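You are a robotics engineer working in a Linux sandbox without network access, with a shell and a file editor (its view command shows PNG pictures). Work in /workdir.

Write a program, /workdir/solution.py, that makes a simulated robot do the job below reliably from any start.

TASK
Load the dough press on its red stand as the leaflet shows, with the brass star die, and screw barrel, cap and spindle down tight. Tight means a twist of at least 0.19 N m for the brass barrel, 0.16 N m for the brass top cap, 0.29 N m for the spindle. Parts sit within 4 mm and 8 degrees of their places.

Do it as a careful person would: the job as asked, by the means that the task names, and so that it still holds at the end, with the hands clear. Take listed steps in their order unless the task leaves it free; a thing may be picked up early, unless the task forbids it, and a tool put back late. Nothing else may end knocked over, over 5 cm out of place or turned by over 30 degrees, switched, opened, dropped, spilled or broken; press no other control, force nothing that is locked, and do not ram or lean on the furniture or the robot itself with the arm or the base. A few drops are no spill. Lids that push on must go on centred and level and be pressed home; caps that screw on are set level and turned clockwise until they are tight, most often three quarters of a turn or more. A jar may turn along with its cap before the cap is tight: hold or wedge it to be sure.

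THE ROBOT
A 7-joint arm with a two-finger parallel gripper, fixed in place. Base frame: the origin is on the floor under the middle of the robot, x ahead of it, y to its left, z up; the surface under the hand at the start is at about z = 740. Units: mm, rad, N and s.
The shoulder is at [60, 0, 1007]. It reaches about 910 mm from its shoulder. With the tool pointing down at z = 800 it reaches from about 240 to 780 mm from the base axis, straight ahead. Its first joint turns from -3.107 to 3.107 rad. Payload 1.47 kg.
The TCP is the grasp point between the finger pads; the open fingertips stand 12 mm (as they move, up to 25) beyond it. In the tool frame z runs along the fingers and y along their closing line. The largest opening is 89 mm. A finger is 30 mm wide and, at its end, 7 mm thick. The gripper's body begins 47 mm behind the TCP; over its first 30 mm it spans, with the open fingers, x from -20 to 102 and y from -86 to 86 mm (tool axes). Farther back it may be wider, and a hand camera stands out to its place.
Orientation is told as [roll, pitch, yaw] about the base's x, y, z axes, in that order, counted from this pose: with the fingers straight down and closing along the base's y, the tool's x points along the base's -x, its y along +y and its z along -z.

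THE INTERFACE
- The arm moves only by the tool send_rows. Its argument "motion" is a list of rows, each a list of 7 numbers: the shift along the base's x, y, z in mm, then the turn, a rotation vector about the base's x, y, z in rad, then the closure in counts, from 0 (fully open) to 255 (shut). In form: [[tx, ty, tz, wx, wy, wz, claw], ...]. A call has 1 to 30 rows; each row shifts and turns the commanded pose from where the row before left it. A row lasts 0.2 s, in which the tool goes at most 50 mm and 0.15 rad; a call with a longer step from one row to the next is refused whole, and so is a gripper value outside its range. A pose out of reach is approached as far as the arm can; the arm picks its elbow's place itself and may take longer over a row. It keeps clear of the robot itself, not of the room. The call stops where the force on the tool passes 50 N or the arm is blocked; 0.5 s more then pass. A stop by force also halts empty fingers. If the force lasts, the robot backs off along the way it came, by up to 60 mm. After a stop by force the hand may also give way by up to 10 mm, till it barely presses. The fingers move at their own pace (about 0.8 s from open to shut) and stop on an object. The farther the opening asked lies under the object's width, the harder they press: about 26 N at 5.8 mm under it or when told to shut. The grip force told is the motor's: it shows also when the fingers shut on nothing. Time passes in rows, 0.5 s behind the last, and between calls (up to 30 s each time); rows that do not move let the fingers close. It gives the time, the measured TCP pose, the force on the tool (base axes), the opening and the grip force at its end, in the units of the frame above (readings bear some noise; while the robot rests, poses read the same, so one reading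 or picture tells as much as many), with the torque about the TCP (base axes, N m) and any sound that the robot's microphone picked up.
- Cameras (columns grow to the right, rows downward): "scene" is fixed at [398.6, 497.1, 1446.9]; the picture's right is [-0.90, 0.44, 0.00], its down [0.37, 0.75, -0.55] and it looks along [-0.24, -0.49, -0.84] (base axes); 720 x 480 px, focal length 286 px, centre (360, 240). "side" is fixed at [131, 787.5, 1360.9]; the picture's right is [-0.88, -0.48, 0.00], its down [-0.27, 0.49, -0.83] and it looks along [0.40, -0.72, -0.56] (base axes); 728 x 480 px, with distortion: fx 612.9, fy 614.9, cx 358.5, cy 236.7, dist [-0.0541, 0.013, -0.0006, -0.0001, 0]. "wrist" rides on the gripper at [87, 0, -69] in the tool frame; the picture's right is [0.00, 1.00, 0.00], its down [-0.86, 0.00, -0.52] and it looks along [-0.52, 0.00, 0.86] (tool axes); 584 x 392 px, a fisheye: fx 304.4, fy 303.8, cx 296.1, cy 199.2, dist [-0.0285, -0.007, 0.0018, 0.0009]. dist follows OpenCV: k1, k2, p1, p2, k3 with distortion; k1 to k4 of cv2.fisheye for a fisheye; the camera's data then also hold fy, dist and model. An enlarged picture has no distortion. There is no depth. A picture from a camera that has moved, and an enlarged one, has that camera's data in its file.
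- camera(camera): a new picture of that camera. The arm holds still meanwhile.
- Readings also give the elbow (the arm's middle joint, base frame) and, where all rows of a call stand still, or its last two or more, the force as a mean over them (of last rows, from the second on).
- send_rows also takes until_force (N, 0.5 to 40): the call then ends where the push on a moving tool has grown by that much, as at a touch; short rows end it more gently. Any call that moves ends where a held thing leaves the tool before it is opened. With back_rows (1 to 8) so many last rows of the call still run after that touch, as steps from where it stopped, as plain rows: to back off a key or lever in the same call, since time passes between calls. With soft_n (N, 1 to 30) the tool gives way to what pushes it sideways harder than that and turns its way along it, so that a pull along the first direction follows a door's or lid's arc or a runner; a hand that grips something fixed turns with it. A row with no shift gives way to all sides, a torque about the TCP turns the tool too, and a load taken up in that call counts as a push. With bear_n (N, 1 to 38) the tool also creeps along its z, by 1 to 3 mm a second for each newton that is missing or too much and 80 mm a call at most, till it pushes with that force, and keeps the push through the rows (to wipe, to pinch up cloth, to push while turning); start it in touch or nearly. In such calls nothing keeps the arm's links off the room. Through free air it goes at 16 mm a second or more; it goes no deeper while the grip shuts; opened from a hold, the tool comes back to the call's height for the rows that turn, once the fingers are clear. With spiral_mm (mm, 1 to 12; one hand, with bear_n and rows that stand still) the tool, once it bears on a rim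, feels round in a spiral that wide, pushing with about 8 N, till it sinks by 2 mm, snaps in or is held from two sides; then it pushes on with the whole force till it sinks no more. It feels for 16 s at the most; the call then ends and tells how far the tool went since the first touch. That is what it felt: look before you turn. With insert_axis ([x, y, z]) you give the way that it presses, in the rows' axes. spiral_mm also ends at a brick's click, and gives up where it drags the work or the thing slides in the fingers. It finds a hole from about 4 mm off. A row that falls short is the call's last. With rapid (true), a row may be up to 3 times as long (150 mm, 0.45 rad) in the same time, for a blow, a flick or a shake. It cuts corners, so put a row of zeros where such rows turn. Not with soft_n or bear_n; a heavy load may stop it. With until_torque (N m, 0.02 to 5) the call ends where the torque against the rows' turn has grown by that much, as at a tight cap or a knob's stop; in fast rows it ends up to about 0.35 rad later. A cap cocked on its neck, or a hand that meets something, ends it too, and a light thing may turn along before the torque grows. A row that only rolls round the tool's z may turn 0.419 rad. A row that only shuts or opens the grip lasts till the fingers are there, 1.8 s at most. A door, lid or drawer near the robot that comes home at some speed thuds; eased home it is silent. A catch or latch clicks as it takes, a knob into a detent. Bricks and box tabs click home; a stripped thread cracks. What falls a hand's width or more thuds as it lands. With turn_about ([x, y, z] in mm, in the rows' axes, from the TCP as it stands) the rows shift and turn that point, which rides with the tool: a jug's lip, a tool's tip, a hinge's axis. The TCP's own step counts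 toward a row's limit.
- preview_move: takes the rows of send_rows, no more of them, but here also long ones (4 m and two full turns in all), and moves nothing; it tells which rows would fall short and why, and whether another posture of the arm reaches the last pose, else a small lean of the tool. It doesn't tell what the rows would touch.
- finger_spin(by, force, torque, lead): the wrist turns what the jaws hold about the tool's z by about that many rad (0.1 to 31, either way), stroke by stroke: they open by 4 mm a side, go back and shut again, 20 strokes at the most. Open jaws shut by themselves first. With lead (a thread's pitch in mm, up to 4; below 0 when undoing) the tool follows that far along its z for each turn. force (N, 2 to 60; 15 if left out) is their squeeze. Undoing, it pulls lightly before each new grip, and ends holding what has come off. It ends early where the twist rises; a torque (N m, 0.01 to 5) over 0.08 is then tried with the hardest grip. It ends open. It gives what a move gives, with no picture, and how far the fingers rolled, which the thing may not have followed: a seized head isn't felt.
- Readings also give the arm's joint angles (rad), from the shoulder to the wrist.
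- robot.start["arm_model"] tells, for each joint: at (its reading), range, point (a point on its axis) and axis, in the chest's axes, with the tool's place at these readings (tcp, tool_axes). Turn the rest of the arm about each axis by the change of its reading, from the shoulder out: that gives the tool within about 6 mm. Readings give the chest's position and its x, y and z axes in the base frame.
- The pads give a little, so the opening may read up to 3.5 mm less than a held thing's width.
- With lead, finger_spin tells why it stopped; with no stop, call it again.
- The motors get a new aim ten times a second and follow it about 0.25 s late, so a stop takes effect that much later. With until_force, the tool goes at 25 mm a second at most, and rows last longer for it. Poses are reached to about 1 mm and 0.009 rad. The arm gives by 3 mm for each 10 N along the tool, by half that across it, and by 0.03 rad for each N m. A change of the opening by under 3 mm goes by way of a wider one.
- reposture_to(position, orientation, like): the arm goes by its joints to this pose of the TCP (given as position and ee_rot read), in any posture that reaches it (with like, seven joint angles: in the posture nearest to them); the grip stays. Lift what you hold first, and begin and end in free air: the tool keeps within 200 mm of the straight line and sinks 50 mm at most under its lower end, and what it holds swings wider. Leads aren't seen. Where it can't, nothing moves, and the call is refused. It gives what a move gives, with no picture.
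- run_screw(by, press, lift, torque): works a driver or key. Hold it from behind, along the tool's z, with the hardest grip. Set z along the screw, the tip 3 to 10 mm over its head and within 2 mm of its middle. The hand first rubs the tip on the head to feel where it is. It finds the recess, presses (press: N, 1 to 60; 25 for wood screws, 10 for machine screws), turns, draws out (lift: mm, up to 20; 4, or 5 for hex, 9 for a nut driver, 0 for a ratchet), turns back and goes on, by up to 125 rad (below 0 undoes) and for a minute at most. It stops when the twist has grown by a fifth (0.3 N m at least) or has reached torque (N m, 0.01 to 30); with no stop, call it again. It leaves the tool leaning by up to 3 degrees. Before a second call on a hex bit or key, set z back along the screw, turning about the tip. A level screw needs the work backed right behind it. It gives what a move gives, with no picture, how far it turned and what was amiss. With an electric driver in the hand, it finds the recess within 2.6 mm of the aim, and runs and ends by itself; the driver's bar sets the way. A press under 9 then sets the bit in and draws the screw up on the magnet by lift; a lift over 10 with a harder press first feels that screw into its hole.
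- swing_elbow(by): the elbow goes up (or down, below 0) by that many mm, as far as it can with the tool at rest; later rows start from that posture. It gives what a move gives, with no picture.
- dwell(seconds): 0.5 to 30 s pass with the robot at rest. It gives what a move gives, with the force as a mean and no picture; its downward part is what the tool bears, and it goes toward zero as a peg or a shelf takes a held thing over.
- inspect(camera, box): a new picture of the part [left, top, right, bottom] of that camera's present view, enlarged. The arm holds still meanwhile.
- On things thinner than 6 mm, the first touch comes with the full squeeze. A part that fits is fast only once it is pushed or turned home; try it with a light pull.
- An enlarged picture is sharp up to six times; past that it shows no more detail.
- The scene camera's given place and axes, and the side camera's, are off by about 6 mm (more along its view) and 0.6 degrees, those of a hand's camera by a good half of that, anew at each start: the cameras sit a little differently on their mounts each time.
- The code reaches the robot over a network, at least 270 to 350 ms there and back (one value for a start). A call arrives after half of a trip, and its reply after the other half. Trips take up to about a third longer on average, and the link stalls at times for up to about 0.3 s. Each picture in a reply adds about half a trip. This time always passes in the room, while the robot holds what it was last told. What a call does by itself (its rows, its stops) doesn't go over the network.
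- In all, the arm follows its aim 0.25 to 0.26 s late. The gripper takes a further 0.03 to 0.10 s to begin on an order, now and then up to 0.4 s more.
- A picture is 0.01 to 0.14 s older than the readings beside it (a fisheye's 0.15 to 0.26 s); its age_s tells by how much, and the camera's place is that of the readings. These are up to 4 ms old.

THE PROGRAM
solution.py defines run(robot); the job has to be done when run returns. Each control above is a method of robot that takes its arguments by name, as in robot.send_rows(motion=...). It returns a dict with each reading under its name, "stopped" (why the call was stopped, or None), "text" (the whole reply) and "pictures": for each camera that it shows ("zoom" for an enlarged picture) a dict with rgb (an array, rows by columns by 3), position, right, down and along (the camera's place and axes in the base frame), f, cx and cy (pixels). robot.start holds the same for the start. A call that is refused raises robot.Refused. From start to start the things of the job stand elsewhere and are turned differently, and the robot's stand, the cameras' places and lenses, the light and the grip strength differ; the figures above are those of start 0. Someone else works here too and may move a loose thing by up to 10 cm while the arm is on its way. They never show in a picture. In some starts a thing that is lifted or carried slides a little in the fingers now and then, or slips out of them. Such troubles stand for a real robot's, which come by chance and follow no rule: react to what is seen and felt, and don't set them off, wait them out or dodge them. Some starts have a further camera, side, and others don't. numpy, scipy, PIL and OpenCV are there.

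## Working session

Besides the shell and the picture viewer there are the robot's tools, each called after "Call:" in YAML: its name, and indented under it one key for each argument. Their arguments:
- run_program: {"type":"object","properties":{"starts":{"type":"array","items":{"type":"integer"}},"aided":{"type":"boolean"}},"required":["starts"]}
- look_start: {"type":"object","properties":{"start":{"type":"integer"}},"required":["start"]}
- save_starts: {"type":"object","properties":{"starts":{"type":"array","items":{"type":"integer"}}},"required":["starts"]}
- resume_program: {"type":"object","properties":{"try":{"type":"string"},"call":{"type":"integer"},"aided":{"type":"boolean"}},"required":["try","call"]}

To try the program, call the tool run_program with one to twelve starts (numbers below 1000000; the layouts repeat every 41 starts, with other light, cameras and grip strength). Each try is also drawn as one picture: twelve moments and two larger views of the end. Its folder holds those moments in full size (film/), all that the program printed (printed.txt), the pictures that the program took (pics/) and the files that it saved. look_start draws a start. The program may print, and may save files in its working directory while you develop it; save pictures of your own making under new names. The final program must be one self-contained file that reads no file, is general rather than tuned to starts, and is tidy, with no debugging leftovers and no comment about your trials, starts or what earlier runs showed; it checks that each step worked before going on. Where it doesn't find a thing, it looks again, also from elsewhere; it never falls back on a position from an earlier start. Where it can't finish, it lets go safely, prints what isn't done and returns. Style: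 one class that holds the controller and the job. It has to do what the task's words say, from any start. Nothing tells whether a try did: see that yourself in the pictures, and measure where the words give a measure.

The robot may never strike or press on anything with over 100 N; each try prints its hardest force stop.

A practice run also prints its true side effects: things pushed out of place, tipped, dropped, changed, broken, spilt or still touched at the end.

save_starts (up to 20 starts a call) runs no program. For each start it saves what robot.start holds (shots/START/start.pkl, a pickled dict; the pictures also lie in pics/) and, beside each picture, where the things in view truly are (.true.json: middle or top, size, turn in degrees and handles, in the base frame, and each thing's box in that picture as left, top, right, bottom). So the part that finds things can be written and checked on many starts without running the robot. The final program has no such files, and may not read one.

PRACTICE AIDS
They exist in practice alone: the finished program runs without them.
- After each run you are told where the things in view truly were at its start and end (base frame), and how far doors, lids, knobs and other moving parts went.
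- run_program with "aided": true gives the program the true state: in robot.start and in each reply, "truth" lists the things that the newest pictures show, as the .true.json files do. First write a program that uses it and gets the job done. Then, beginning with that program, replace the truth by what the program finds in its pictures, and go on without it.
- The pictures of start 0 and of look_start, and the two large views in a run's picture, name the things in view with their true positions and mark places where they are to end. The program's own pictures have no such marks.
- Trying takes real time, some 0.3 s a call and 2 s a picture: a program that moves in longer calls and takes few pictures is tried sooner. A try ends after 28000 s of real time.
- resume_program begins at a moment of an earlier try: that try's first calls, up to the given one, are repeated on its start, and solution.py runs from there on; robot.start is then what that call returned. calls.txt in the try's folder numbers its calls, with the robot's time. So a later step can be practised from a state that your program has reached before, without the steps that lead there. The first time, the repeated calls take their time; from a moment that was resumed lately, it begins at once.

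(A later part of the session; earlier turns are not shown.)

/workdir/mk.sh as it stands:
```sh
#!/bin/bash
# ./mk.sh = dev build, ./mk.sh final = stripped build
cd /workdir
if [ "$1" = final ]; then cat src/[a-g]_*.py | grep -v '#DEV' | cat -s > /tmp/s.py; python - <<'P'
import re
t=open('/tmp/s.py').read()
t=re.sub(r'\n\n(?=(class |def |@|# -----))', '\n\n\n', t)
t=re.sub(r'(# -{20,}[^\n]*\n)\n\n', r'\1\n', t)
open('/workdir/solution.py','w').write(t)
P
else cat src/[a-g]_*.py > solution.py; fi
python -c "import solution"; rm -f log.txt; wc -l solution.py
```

```bash
cd /workdir && cat lg.sh; for s in 617 623 629 635 641 645; do echo "== $s"; grep -h -E "MISHAP|STOP|SOUND|spiral|UNDO|lift stop|steady|met " runs/054_start$s/log.txt | sed -E 's/.*(steady.*)/\1/' | cut -c1-150; done
```

```text
#!/bin/bash
# condensed log of a run: ./lg.sh NNN [start]
for d in /workdir/runs/$1_start${2:-*}; do echo "=== $d"; python - $d/log.txt <<'P'
import sys,re
t=open(sys.argv[1]).read()
t=re.sub(r' steady \[[^]]*\]',lambda m:' S%.2f'%(sum(eval(m.group(0)[8:]))/5),t)
t=t.replace('; the commanded pose is now the measured one','').replace('brass ','').replace('star ','').replace('white ','').replace('top ','').replace(' roll ',' ')
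seen={}
inj=False
for l in t.splitlines():
    if l.startswith('  ') and ':' in l:
        v=re.findall(r'(-?\d\.\d\d):(-?\d\.\d\d)|S(\d\.\d\d)',l); print('  wind',v[0][0],' '.join(b[2:] or 'S'+c for a,b,c in v)); l=re.sub(r'^[^a-zT]*(S\d\.\d\d[^a-zT]*)*','',l)
    if l.startswith(('TRUTH','PROBE')): continue
    if l.startswith('TRUTH'): 
        print('  yaws',{k:v[2] for k,v in eval(l[6:]).items()}); continue
    if l.startswith('INJECT'): inj=True
    if l.startswith('STOP') and 'left the tool' in l and inj: continue
    if l.startswith('MISHAP') and 'slipped' in l and inj: inj=False; continue
    if l.startswith('examine'):
        s=float(re.search(r'sup (\S+)',l).group(1)); e=re.findall(r'\[([^]]*)\]',l)[-1].split()
        try:
            if s>0.7 and max(abs(float(x)) for x in e[:3])<1.6 and float(e[3].split('/')[1])<20: continue
        except: pass
        l=re.sub(r'\[[^]]*\] ','',l,count=1)
    if l.startswith('pregrasp'):
        e=re.findall(r'\[([^]]*)\]',l)[-1].split()
        try:
            if max(abs(float(x)) for x in e[:3])<1.6 and float(l.split()[-1])>.7: continue
        except: pass
    if l.startswith('gripped') or l.startswith('elbow') or l.startswith('neck') and float(l.split(']')[1].split()[0])>.93: continue
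    if l.startswith('grasp'):
        w=l.split()
        if float(w[2])<1.4 and float(w[4])<.5 and w[8]=='None': continue
    if l.startswith('held'):
        e=re.findall(r'\[([^]]*)\]',l); 
        try:
            if max(abs(float(x)) for x in e[-1].split()[:3])<1.6 and max(abs(float(x)) for x in e[0].split())<2 and float(l.split()[2])>.6: continue
        except: pass
    if l.startswith('set on') and abs(float(l.split()[3]))<1.9: continue
    if l.startswith('on press') and re.search(r'col 0\.[0-4]',l) and re.search(r'sup 0\.[0-6]',l): continue
    if l.startswith('examine') and re.search(r'col 0\.[0-3]',l): continue
    if l.startswith('on press') and float(re.search(r'sup (\S+)',l).group(1))>.8 and float(re.search(r'tilt (\S+)',l).group(1))<3: continue
    if l.startswith('spin') and 'torque asked' in l:
        if 17.5<float(l.split()[1])<20.5: continue
    if l.startswith('thread 4.5 rise 0.'): continue
    if l.startswith('spiral'): l=l.split('stopped')[0]
    if l.startswith('LOADED') and 'spindle' not in l: continue
    key=re.sub(r'[-\d. \[\]]+','',l); seen[key]=seen.get(key,0)+1
    if seen[key]>3 and not l.startswith(('held','grasp','set')): continue
    print(re.sub(r' +',' ',l)[:170])
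P
done
== 617
MISHAP the brass star die isn't where it was 112.1
steady [0.16, 0.38, 0.33, -0.07, 0.23]
steady [0.56, 0.52, 0.55, 0.47, 0.43]
steady [0.37, 0.4, 0.36, 0.43, 0.37]
== 623
steady [0.61, 0.59, 0.58, 0.61, 0.62]
spiral short -6.4 [-1.1  -0.26 75.28] None
steady [0.5, 0.51, 0.51, 0.5, 0.5]
steady [0.6, 0.62, 0.61, 0.61, 0.59]
== 629
steady [0.16, 0.25, 0.03, 0.01, 0.01]  2.39:0.12   2.42:0.08   2.45:0.23   2.48:0.25   2.51:0.20 
steady [0.57, 0.5, 0.55, 0.45, 0.48]
steady [0.4, 0.39, 0.39, 0.42, 0.39]
== 635
MISHAP the brass star die isn't where it was 109.8
steady [0.36, 0.12, 0.35, 0.13, 0.01]  2.43:0.40   2.46:0.30   2.49:0.35   2.52:0.06 
steady [0.5, 0.43, 0.43, 0.39, 0.41]
steady [0.42, 0.38, 0.39, 0.35, 0.37]
== 641
steady [0.57, 0.54, 0.6, 0.57, 0.56]
MISHAP the brass top cap isn't where it was 444.0
steady [0.6, 0.55, 0.59, 0.55, 0.55]
steady [0.97, 0.98, 0.97, 0.93, 0.92]
== 645
steady [0.4, 0.43, 0.39, 0.4, 0.34]
spiral short -2.6 [-2.58  0.63 68.41] stopped in row 2: it sank and bears again, or is held from two sides; the commanded pose is now the measured one
steady [0.44, 0.4, 0.41, 0.41, 0.39]
steady [0.36, 0.41, 0.43, 0.37, 0.36]
```

```bash
cd /workdir && ./mk.sh final && awk 'length>120 {print FILENAME": "FNR}' solution.py; grep -n -E "DEV|log\(|keep\(|truth|open\(|pickle|time\." solution.py; python -m pyflakes solution.py 2>&1 | head; python - <<'P'
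import ast,re,collections
t=open('/workdir/solution.py').read()
tree=ast.parse(t)
names=[]
for n in ast.walk(tree):
    if isinstance(n,(ast.FunctionDef,ast.ClassDef)): names.append(n.name)
for n in tree.body:
    if isinstance(n,ast.Assign):
        for x in ast.walk(n.targets[0]):
            if isinstance(x,ast.Name): names.append(x.id)
    if isinstance(n,(ast.Import,ast.ImportFrom)):
        names+= [a.asname or a.name for a in n.names]
for n in set(names):
    if len(re.findall(r'\b'+n+r'\b',t))<2: print('unused',n)
# unused locals
for f in ast.walk(tree):
    if isinstance(f,ast.FunctionDef):
        st={x.id for x in ast.walk(f) if isinstance(x,ast.Name) and isinstance(x.ctx,ast.Store)}|{a.arg for a in f.args.args}
        ld={x.id for x in ast.walk(f) if isinstance(x,ast.Name) and isinstance(x.ctx,ast.Load)}
        u=st-ld-{'_','self'}
        if u: print(f.name,u)
at=collections.Counter(x.attr for x in ast.walk(tree) if isinstance(x,ast.Attribute) and isinstance(x.ctx,ast.Load))
for x in ast.walk(tree):
    if isinstance(x,ast.Attribute) and isinstance(x.ctx,ast.Store) and not at[x.attr]: print('attr',x.attr)
P
grep -n "^class \|#" solution.py
```

```text
1749 solution.py
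332:        red, green, blue = cv2.split(np.log(smooth + 20))
1590:        """Screws the spindle down by its handle, half a turn at a time. Tells whether it got tight."""
python3.13: No module named pyflakes
unused __matmul__
search_outline {'score'}
23:# ---------------------------------------------------------------- geometry
79:class Pose:
119:# ---------------------------------------------------------------- the parts' shapes
121:class Turned:
174:class Shape:
214:class Spindle(Shape):
258:# ---------------------------------------------------------------- pictures
263:class Lens:
325:class View(Lens):
384:class Fit:
475:# ---------------------------------------------------------------- finding things in wide pictures
707:# ---------------------------------------------------------------- the hand and the arm
836:# ---------------------------------------------------------------- planning
839:class Step:
870:class Terrain:
926:class Hold:
1037:# ---------------------------------------------------------------- the job
1039:class Mishap(Exception):
1043:class Failure(Exception):
1047:class DoughPressJob:
1057:    # ------------------------------------------------------------ moving
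1158:    # ------------------------------------------------------------ seeing
1350:    # ------------------------------------------------------------ picking and placing
1409:            # Jammed on edge in the barrel's mouth, it swivels square as the pads close on its faces.
1544:    # ------------------------------------------------------------ screwing
1634:    # ------------------------------------------------------------ the steps
```

```bash
cd /workdir && for s in 617 629 635; do echo "== $s"; grep -h -E "^spin|^  [0-9]|LOADED" runs/054_start$s/log.txt | head -9 | cut -c1-700; done
```

```text
== 617
LOADED brass star die 192.7 cpu 14 wall 121
spin 19.042 the twist at the wrist rose to the torque asked for 
  1.43:0.34   1.46:0.29   1.49:0.28   1.52:0.16   1.55:0.26   1.58:0.12   1.61:-0.05   1.64:-0.08   1.67:0.12   1.69:0.40   1.72:0.47  steady [0.23, 0.36, 0.13, 0.16, 0.18]  1.74:0.41   1.77:0.47  steady [0.31, 0.18, 0.28, 0.24, 0.1]  1.80:0.31   1.83:0.22   1.86:0.28   1.89:0.23   1.92:0.23   1.95:0.15   1.97:0.10   2.00:0.05   2.03:-0.07   2.05:0.28   2.08:0.50  steady [0.29, 0.15, 0.14, 0.26, 0.09]  2.11:0.41   2.13:0.62  steady [0.47, 0.16, 0.33, 0.23, 0.12]  2.17:0.44  steady [0.15, 0.03, 0.03, 0.26, 0.3]  2.20:0.29   2.22:0.33   2.25:0.28   2.28:0.23   2.31:0.21   2.34:0.17   2.37:0.06   2.40:-0.02   2.43:0.04   2.44:0.38   2.46:0.55  steady [0.37, 0.47, 0.32, 0.18, 0.36]  2.49:0.41   
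LOADED brass barrel 482.8 cpu 19 wall 333
LOADED dough roll 541.2 cpu 21 wall 380
LOADED white piston 595.9 cpu 23 wall 427
spin 19.059 the twist at the wrist rose to the torque asked for 
  1.42:0.12   1.45:0.08   1.46:0.36   1.49:0.61  steady [0.56, 0.52, 0.55, 0.47, 0.43]
LOADED brass top cap 765.0 cpu 25 wall 583
== 629
LOADED brass star die 150.8 cpu 13 wall 95
spin 19.373 None 
spin 0.14 the twist at the wrist rose to the torque asked for 
  1.35:0.14   1.38:0.08   1.40:-0.10   1.43:0.10   1.46:0.33   1.48:0.47  steady [0.33, 0.32, 0.22, 0.2, 0.19]  1.51:0.47  steady [0.27, 0.3, 0.21, 0.26, 0.25]  1.54:0.45  steady [0.32, 0.29, 0.25, 0.24, 0.22]  1.57:0.39   1.59:0.32   1.63:0.34   1.66:0.27   1.69:0.25   1.71:0.17   1.75:0.20   1.78:0.03   1.80:0.00   1.83:-0.03   1.85:0.26   1.88:0.49  steady [0.22, 0.26, 0.3, 0.36, 0.12]  1.91:0.50  steady [0.42, 0.37, 0.36, 0.12, 0.27]  1.94:0.53  steady [0.33, 0.24, 0.24, 0.18, 0.16]  1.97:0.50  steady [0.11, 0.15, 0.18, 0.22, 0.08]  2.00:0.24   2.03:0.11   2.06:0.10   2.09:0.06   2.12:0.07   2.15:0.14   2.18:0.07   2.21:0.02   2.23:-0.14   2.25:0.32   2.28:0.55  steady [0.46, 0.24, 0.39,
LOADED brass barrel 461.5 cpu 16 wall 333
LOADED dough roll 523.0 cpu 18 wall 381
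LOADED white piston 576.9 cpu 20 wall 429
spin 18.71 the twist at the wrist rose to the torque asked for 
  1.42:0.27   1.46:0.12   1.49:0.05   1.52:0.10   1.54:0.35   1.56:0.62  steady [0.57, 0.5, 0.55, 0.45, 0.48]
== 635
LOADED brass star die 187.8 cpu 16 wall 123
spin 19.042 the twist at the wrist rose to the torque asked for 
  1.44:0.22   1.47:0.10   1.50:-0.02   1.52:0.03   1.54:0.46  steady [0.36, 0.3, 0.29, 0.31, 0.26]  1.57:0.41   1.61:0.50  steady [0.31, 0.16, 0.25, 0.18, 0.17]  1.64:0.35   1.66:0.37   1.70:0.34   1.72:0.25   1.75:0.26   1.79:0.18   1.82:0.19   1.85:0.00   1.88:0.01   1.91:0.11   1.93:0.11   1.95:0.47  steady [0.46, 0.49, 0.21, 0.2, 0.43]  1.98:0.39   2.02:0.25   2.05:0.39   2.07:0.30   2.11:0.25   2.13:0.27   2.17:0.27   2.20:0.26   2.24:0.06   2.26:0.10   2.29:0.02   2.32:0.21   2.34:0.26   2.37:0.36   2.40:0.53  steady [0.36, 0.12, 0.35, 0.13, 0.01]  2.43:0.40   2.46:0.30   2.49:0.35   2.52:0.06 
LOADED brass barrel 434.1 cpu 19 wall 297
LOADED dough roll 492.8 cpu 20 wall 337
LOADED white piston 543.5 cpu 23 wall 382
spin 19.042 the twist at the wrist rose to the torque asked for 
  1.42:0.52  steady [0.5, 0.43, 0.43, 0.39, 0.41]
LOADED brass top cap 702.7 cpu 25 wall 538
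```

Call:
run_program:
  starts: [31,32,33,34,35,36,37,38,39,40]

```text
start 31: the program ran to its end; ended at 975 s after 387 calls; force stops 0; side effects: none; picture: runs/055_start31/film.png
truly, at the start (base frame, mm): brass star die middle [663.0, 33.0, 746.0], turned -142.0 degrees; dough roll middle [676.0, -302.0, 764.0], turned 170.0 degrees; white piston middle [455.0, 7.0, 757.0], turned -111.0 degrees; brass barrel middle [735.0, 197.0, 787.0], turned 47.0 degrees; brass top cap middle [418.0, -210.0, 752.0], turned 9.0 degrees; spindle middle [653.0, -140.0, 796.0], turned -87.0 degrees; steel saucer middle [515.0, -325.0, 746.0], turned 90.0 degrees; spindle board middle [608.0, -142.0, 765.0], turned -87.0 degrees
truly, at the end (base frame, mm): brass star die middle [520.0, 20.0, 816.0], turned -145.0 degrees; dough roll middle [519.0, 20.0, 846.0], turned -144.0 degrees; white piston middle [519.0, 20.0, 883.0], turned -104.0 degrees; brass barrel middle [520.0, 20.0, 851.0], turned 9.0 degrees; brass top cap middle [520.0, 20.0, 899.0], turned 52.0 degrees; spindle middle [520.0, 20.0, 942.0], turned -2.0 degrees; die board middle [545.0, 185.0, 745.0], turned -90.0 degrees; spindle board middle [608.0, -142.0, 765.0], turned -87.0 degrees; steel ribbon die middle [495.0, 227.0, 755.0], turned -90.0 degrees; press leaflet middle [862.0, -115.0, 873.0], turned -84.0 degrees
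The press is loaded and screwed tight.

start 32: the program ran to its end; ended at 871 s after 334 calls; force stops 0; side effects: none; picture: runs/055_start32/film.png
truly, at the start (base frame, mm): brass star die middle [488.0, 257.0, 746.0], turned 128.0 degrees; dough roll middle [527.0, -25.0, 764.0], turned -29.0 degrees; white piston middle [758.0, -89.0, 753.0], turned 147.0 degrees; brass barrel middle [657.0, 509.0, 792.0], turned -93.0 degrees; brass top cap middle [696.0, 215.0, 758.0], turned -140.0 degrees; spindle middle [743.0, 83.0, 796.0], turned -94.0 degrees; rice flour tin lid middle [400.0, -490.0, 1064.0], turned 90.0 degrees; rice flour tin middle [400.0, -490.0, 1008.0], turned 90.0 degrees; split dal tin lid middle [230.0, -490.0, 1044.0], turned 90.0 degrees; split dal tin middle [230.0, -490.0, 998.0], turned 90.0 degrees; steel saucer middle [615.0, -75.0, 746.0], turned 90.0 degrees
truly, at the end (base frame, mm): brass star die middle [620.0, 270.0, 816.0], turned 123.0 degrees; dough roll middle [618.0, 271.0, 846.0], turned -10.0 degrees; white piston middle [621.0, 270.0, 883.0], turned 180.0 degrees; brass barrel middle [620.0, 270.0, 851.0], turned -103.0 degrees; brass top cap middle [620.0, 270.0, 899.0], turned -129.0 degrees; spindle middle [620.0, 270.0, 942.0], turned -7.0 degrees; die board middle [555.0, 429.0, 745.0], turned -87.0 degrees; spindle board middle [698.0, 85.0, 765.0], turned -94.0 degrees; steel ribbon die middle [503.0, 469.0, 755.0], turned -87.0 degrees
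The press is loaded and screwed tight.

start 33: the program ran to its end; ended at 909 s after 378 calls; force stops 0; side effects: none; picture: runs/055_start33/film.png
truly, at the start (base frame, mm): brass star die middle [417.0, 203.0, 746.0], turned -161.0 degrees; dough roll middle [459.0, -177.0, 764.0], turned -117.0 degrees; white piston middle [663.0, 273.0, 753.0], turned 71.0 degrees; brass barrel middle [611.0, 398.0, 797.0], turned 9.0 degrees; brass top cap middle [666.0, 141.0, 752.0], turned 62.0 degrees; spindle middle [555.0, 34.0, 796.0], turned -98.0 degrees; spindle board middle [511.0, 40.0, 765.0], turned -98.0 degrees; die board middle [527.0, 381.0, 745.0], turned -94.0 degrees; steel ribbon die middle [480.0, 426.0, 755.0], turned -94.0 degrees; orange laddu middle [490.0, 540.0, 763.0], turned -176.0 degrees
truly, at the end (base frame, mm): brass star die middle [520.0, 221.0, 816.0], turned -173.0 degrees; dough roll middle [520.0, 220.0, 846.0], turned -60.0 degrees; white piston middle [520.0, 220.0, 883.0], turned 69.0 degrees; brass barrel middle [520.0, 220.0, 851.0], turned -28.0 degrees; brass top cap middle [520.0, 220.0, 899.0], turned 46.0 degrees; spindle middle [520.0, 220.0, 942.0], turned 27.0 degrees; die board middle [526.0, 381.0, 745.0], turned -94.0 degrees; spindle board middle [511.0, 40.0, 765.0], turned -98.0 degrees; steel ribbon die middle [480.0, 426.0, 755.0], turned -94.0 degrees; press leaflet middle [826.0, 151.0, 873.0], turned -88.0 degrees
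The press is loaded and screwed tight.

start 34: the program ran to its end; ended at 1035 s after 432 calls; force stops 0; side effects: none; picture: runs/055_start34/film.png
truly, at the start (base frame, mm): brass star die middle [453.0, 285.0, 746.0], turned 116.0 degrees; dough roll middle [370.0, -51.0, 764.0], turned 46.0 degrees; white piston middle [479.0, -180.0, 753.0], turned 112.0 degrees; brass barrel middle [809.0, 377.0, 787.0], turned -127.0 degrees; brass top cap middle [671.0, -128.0, 752.0], turned 158.0 degrees; spindle middle [658.0, 34.0, 796.0], turned -91.0 degrees; spindle board middle [613.0, 35.0, 765.0], turned -91.0 degrees; steel ribbon die middle [545.0, 427.0, 755.0], turned -90.0 degrees; die board middle [595.0, 385.0, 745.0], turned -90.0 degrees; steel saucer middle [565.0, -125.0, 746.0], turned 90.0 degrees
truly, at the end (base frame, mm): brass star die middle [569.0, 219.0, 816.0], turned 88.0 degrees; dough roll middle [572.0, 221.0, 846.0], turned 85.0 degrees; white piston middle [570.0, 220.0, 883.0], turned 163.0 degrees; brass barrel middle [570.0, 220.0, 851.0], turned -147.0 degrees; brass top cap middle [570.0, 220.0, 899.0], turned 177.0 degrees; spindle middle [570.0, 220.0, 942.0], turned 9.0 degrees; die board middle [595.0, 385.0, 745.0], turned -90.0 degrees; spindle board middle [613.0, 35.0, 765.0], turned -91.0 degrees; steel ribbon die middle [545.0, 427.0, 755.0], turned -90.0 degrees; press leaflet middle [854.0, 25.0, 873.0], turned -99.0 degrees
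Trying again: the brass star die isn't where it was.
The press is loaded and screwed tight.

start 35: the program ran to its end; ended at 1071 s after 416 calls; force stops 0; side effects: none; picture: runs/055_start35/film.png
truly, at the start (base frame, mm): brass star die middle [676.0, 379.0, 746.0], turned 75.0 degrees; dough roll middle [323.0, 144.0, 764.0], turned -141.0 degrees; white piston middle [399.0, 127.0, 753.0], turned 120.0 degrees; brass barrel middle [370.0, 313.0, 787.0], turned -70.0 degrees; brass top cap middle [631.0, -21.0, 752.0], turned 84.0 degrees; spindle middle [595.0, 159.0, 796.0], turned -87.0 degrees; spindle board middle [550.0, 157.0, 765.0], turned -87.0 degrees; steel saucer middle [515.0, -25.0, 746.0], turned 90.0 degrees
truly, at the end (base frame, mm): brass star die middle [520.0, 320.0, 816.0], turned 70.0 degrees; dough roll middle [518.0, 320.0, 846.0], turned -137.0 degrees; white piston middle [520.0, 320.0, 883.0], turned 144.0 degrees; brass barrel middle [520.0, 320.0, 851.0], turned -93.0 degrees; brass top cap middle [520.0, 320.0, 899.0], turned -68.0 degrees; spindle middle [520.0, 320.0, 942.0], turned -5.0 degrees; spindle board middle [549.0, 158.0, 765.0], turned -87.0 degrees; die board middle [545.0, 485.0, 745.0], turned -90.0 degrees; steel ribbon die middle [495.0, 527.0, 755.0], turned -90.0 degrees; press leaflet middle [856.0, 220.0, 873.0], turned -83.0 degrees
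Trying again: the brass top cap slipped out.
Trying again: the brass top cap slipped out.
The press is loaded and screwed tight.

start 36: the program ran to its end; ended at 1029 s after 421 calls; force stops 0; side effects: none; picture: runs/055_start36/film.png
truly, at the start (base frame, mm): brass star die middle [371.0, 452.0, 746.0], turned -2.0 degrees; dough roll middle [295.0, 81.0, 764.0], turned 11.0 degrees; white piston middle [689.0, -49.0, 753.0], turned -16.0 degrees; brass barrel middle [667.0, 475.0, 787.0], turned 81.0 degrees; brass top cap middle [391.0, 158.0, 752.0], turned 130.0 degrees; spindle middle [609.0, 157.0, 796.0], turned -86.0 degrees
truly, at the end (base frame, mm): brass star die middle [520.0, 320.0, 816.0], turned -30.0 degrees; dough roll middle [521.0, 320.0, 846.0], turned 14.0 degrees; white piston middle [520.0, 320.0, 883.0], turned 26.0 degrees; brass barrel middle [520.0, 320.0, 851.0], turned 36.0 degrees; brass top cap middle [520.0, 320.0, 899.0], turned 136.0 degrees; spindle middle [520.0, 320.0, 942.0], turned 27.0 degrees; spindle board middle [564.0, 153.0, 765.0], turned -86.0 degrees; die board middle [545.0, 485.0, 745.0], turned -90.0 degrees; steel ribbon die middle [495.0, 527.0, 755.0], turned -90.0 degrees; press leaflet middle [851.0, 245.0, 873.0], turned -86.0 degrees
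Trying again: the white piston isn't where it was.
The press is loaded and screwed tight.

start 37: the program ran to its end; ended at 1256 s after 528 calls; force stops 0; side effects: none; picture: runs/055_start37/film.png
truly, at the start (base frame, mm): brass star die middle [419.0, 327.0, 746.0], turned 20.0 degrees; dough roll middle [700.0, -15.0, 764.0], turned -64.0 degrees; white piston middle [702.0, 416.0, 753.0], turned -79.0 degrees; brass barrel middle [596.0, 431.0, 797.0], turned 51.0 degrees; brass top cap middle [442.0, 216.0, 762.0], turned 174.0 degrees; spindle middle [545.0, 138.0, 796.0], turned -100.0 degrees; steel ribbon die middle [486.0, 524.0, 755.0], turned -84.0 degrees
truly, at the end (base frame, mm): brass star die middle [520.0, 321.0, 816.0], turned 8.0 degrees; dough roll middle [521.0, 319.0, 846.0], turned -52.0 degrees; white piston middle [520.0, 320.0, 883.0], turned -92.0 degrees; brass barrel middle [520.0, 320.0, 851.0], turned 6.0 degrees; brass top cap middle [520.0, 320.0, 899.0], turned -147.0 degrees; spindle middle [520.0, 320.0, 942.0], turned 28.0 degrees; spindle board middle [501.0, 145.0, 765.0], turned -100.0 degrees; die board middle [540.0, 488.0, 745.0], turned -84.0 degrees; steel ribbon die middle [486.0, 524.0, 755.0], turned -84.0 degrees; press leaflet middle [855.0, 323.0, 873.0], turned -92.0 degrees
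Trying again: the brass star die slipped out.
Trying again: the dough roll isn't where it was.
Trying again: the brass top cap slipped out.
Trying again: the brass top cap slipped out.
Trying again: the spindle slipped out.
The press is loaded and screwed tight.

start 38: the program ran to its end; ended at 917 s after 356 calls; force stops 0; side effects: none; picture: runs/055_start38/film.png
truly, at the start (base frame, mm): brass star die middle [693.0, 138.0, 746.0], turned 126.0 degrees; dough roll middle [572.0, -278.0, 764.0], turned 29.0 degrees; white piston middle [696.0, 267.0, 753.0], turned 151.0 degrees; brass barrel middle [494.0, 239.0, 797.0], turned -32.0 degrees; brass top cap middle [686.0, 11.0, 752.0], turned 92.0 degrees; spindle middle [527.0, -52.0, 796.0], turned -88.0 degrees; steel ribbon die middle [463.0, 355.0, 755.0], turned -91.0 degrees; die board middle [512.0, 312.0, 745.0], turned -91.0 degrees; orange laddu middle [490.0, 440.0, 763.0], turned -176.0 degrees; cup of fried rings middle [563.0, 440.0, 760.0], turned -35.0 degrees; orange laddu middle [490.0, 513.0, 763.0], turned 137.0 degrees
truly, at the end (base frame, mm): brass star die middle [520.0, 120.0, 816.0], turned 106.0 degrees; dough roll middle [521.0, 121.0, 846.0], turned 85.0 degrees; white piston middle [520.0, 120.0, 883.0], turned 126.0 degrees; brass barrel middle [520.0, 120.0, 851.0], turned -46.0 degrees; brass top cap middle [520.0, 120.0, 899.0], turned 98.0 degrees; spindle middle [520.0, 120.0, 942.0], turned -23.0 degrees; spindle board middle [482.0, -54.0, 765.0], turned -88.0 degrees; die board middle [512.0, 312.0, 745.0], turned -91.0 degrees; steel ribbon die middle [463.0, 355.0, 755.0], turned -91.0 degrees; press leaflet middle [859.0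, -8.0, 873.0], turned -96.0 degrees
Trying again: the brass top cap isn't where it was.
The press is loaded and screwed tight.

start 39: the program ran to its end; ended at 905 s after 353 calls; force stops 0; side effects: none; picture: runs/055_start39/film.png
truly, at the start (base frame, mm): brass star die middle [333.0, 339.0, 746.0], turned -86.0 degrees; dough roll middle [617.0, -96.0, 764.0], turned -51.0 degrees; white piston middle [464.0, 81.0, 763.0], turned -76.0 degrees; brass barrel middle [624.0, 420.0, 797.0], turned 123.0 degrees; brass top cap middle [443.0, -54.0, 752.0], turned -98.0 degrees; spindle middle [482.0, 153.0, 796.0], turned -101.0 degrees; spindle board middle [437.0, 162.0, 765.0], turned -101.0 degrees; steel saucer middle [515.0, -25.0, 746.0], turned 90.0 degrees
truly, at the end (base frame, mm): brass star die middle [520.0, 320.0, 816.0], turned -100.0 degrees; dough roll middle [519.0, 319.0, 846.0], turned 13.0 degrees; white piston middle [520.0, 321.0, 883.0], turned -54.0 degrees; brass barrel middle [520.0, 320.0, 851.0], turned 127.0 degrees; brass top cap middle [520.0, 320.0, 899.0], turned -52.0 degrees; spindle middle [520.0, 320.0, 942.0], turned -8.0 degrees; spindle board middle [437.0, 162.0, 765.0], turned -101.0 degrees; die board middle [599.0, 474.0, 745.0], turned -107.0 degrees; steel ribbon die middle [563.0, 529.0, 755.0], turned -107.0 degrees; press leaflet middle [832.0, 137.0, 873.0], turned -99.0 degrees
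Trying again: the brass star die isn't where it was.
The press is loaded and screwed tight.

start 40: the program ran to its end; ended at 921 s after 341 calls; force stops 0; side effects: none; picture: runs/055_start40/film.png
truly, at the start (base frame, mm): brass star die middle [424.0, 373.0, 746.0], turned -157.0 degrees; dough roll middle [710.0, -38.0, 764.0], turned -153.0 degrees; white piston middle [701.0, 225.0, 760.0], turned 57.0 degrees; brass barrel middle [670.0, 449.0, 797.0], turned -108.0 degrees; brass top cap middle [424.0, 70.0, 752.0], turned 54.0 degrees; spindle middle [656.0, 134.0, 796.0], turned -93.0 degrees; steel saucer middle [565.0, -25.0, 746.0], turned 90.0 degrees; spindle board middle [611.0, 136.0, 765.0], turned -93.0 degrees
truly, at the end (base frame, mm): brass star die middle [570.0, 321.0, 816.0], turned 178.0 degrees; dough roll middle [570.0, 320.0, 846.0], turned -125.0 degrees; white piston middle [571.0, 320.0, 883.0], turned 55.0 degrees; brass barrel middle [570.0, 320.0, 851.0], turned -116.0 degrees; brass top cap middle [570.0, 320.0, 899.0], turned 84.0 degrees; spindle middle [570.0, 320.0, 942.0], turned -9.0 degrees; die board middle [613.0, 487.0, 745.0], turned -104.0 degrees; spindle board middle [611.0, 136.0, 765.0], turned -93.0 degrees; steel ribbon die middle [574.0, 540.0, 755.0], turned -104.0 degrees; press leaflet middle [877.0, 266.0, 873.0], turned -94.0 degrees
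The press is loaded and screwed tight.
```

View /workdir/runs/055_start37/film.png

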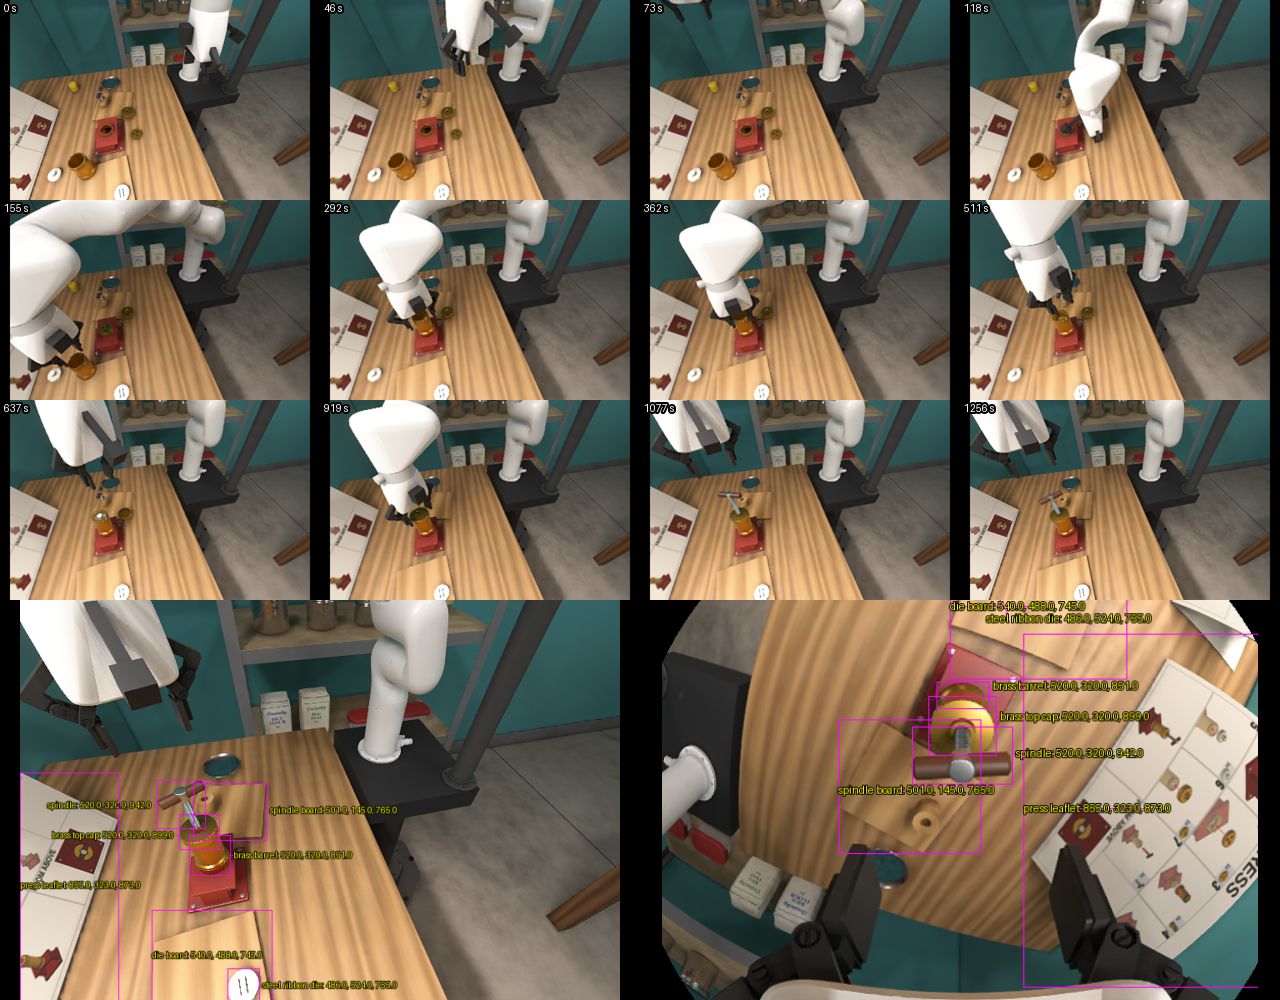

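```bash
cd /workdir && cp solution.py solution_final_v1.py && cp -r src src_bak_5 && ls runs/055_start37 && ls runs/055_start37/film && ls runs/055_start37/pics | wc -l && tail -30 runs/055_start37/calls.txt | cut -c1-260
```

```text
calls.txt
film
film.png
pics
printed.txt
solution.py
00_0s.png
01_46s.png
02_73s.png
03_118s.png
04_155s.png
05_292s.png
06_362s.png
07_511s.png
08_637s.png
09_919s.png
10_1077s.png
11_1256s.png
206
499 1209.1 s send_rows
500 1210.8 s send_rows
501 1212.4 s send_rows
502 1214.0 s send_rows
503 1215.7 s send_rows
504 1217.3 s send_rows
505 1218.9 s send_rows
506 1220.7 s send_rows
507 1222.3 s send_rows
508 1224.0 s send_rows
509 1225.6 s send_rows
510 1227.2 s send_rows
511 1228.8 s send_rows
512 1230.4 s send_rows
513 1232.2 s send_rows
514 1233.8 s send_rows
515 1235.4 s send_rows
516 1237.0 s send_rows
517 1238.0 s send_rows
518 1239.1 s send_rows
519 1240.1 s send_rows
520 1241.2 s send_rows
521 1242.2 s send_rows
522 1243.4 s send_rows
523 1245.1 s send_rows
524 1247.4 s send_rows
525 1247.7 s inspect
526 1253.7 s send_rows
527 1254.1 s inspect
528 1255.8 s send_rows
```

```bash
cd /workdir && python - <<'P'
import glob,cv2,numpy as np
tiles=[]
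for s in range(31,41):
    f=sorted(glob.glob(f'runs/055_start{s}/pics/*.png'))[-1]
    a=cv2.resize(cv2.imread(f),(280,280))
    g=cv2.imread(sorted(glob.glob(f'runs/055_start{s}/film/*.png'))[-1])
    g=cv2.resize(g,(280,187))
    t=np.vstack([a,g]); cv2.putText(t,str(s),(5,22),0,0.8,(0,255,255),2)
    tiles.append(t)
cv2.imwrite('v/ends055.png',np.vstack([np.hstack(tiles[:5]),np.hstack(tiles[5:])]))
P
for s in 31 32 33 34 35 36 37 38 39 40; do echo -n "$s: "; awk '{print $4}' runs/055_start$s/calls.txt | sort | uniq -c | tr '\n' ' '; cmp runs/055_start$s/solution.py solution.py; echo; done
```

```text
31:       3 finger_spin      62 inspect       1 reposture_to     317 send_rows       4 swing_elbow 
32:       2 finger_spin      63 inspect       1 reposture_to     268 send_rows 
33:       2 finger_spin      62 inspect       1 reposture_to     311 send_rows       2 swing_elbow 
34:       2 finger_spin      69 inspect       1 reposture_to     359 send_rows       1 swing_elbow 
35:       3 finger_spin      81 inspect       1 reposture_to     326 send_rows       5 swing_elbow 
36:       3 finger_spin      69 inspect       1 reposture_to     346 send_rows       2 swing_elbow 
37:       2 finger_spin     100 inspect       2 reposture_to     423 send_rows       1 swing_elbow 
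38:       2 finger_spin      69 inspect       1 reposture_to     281 send_rows       3 swing_elbow 
39:       2 finger_spin      69 inspect       1 reposture_to     280 send_rows       1 swing_elbow 
40:       2 finger_spin      62 inspect       1 reposture_to     275 send_rows       1 swing_elbow 
```

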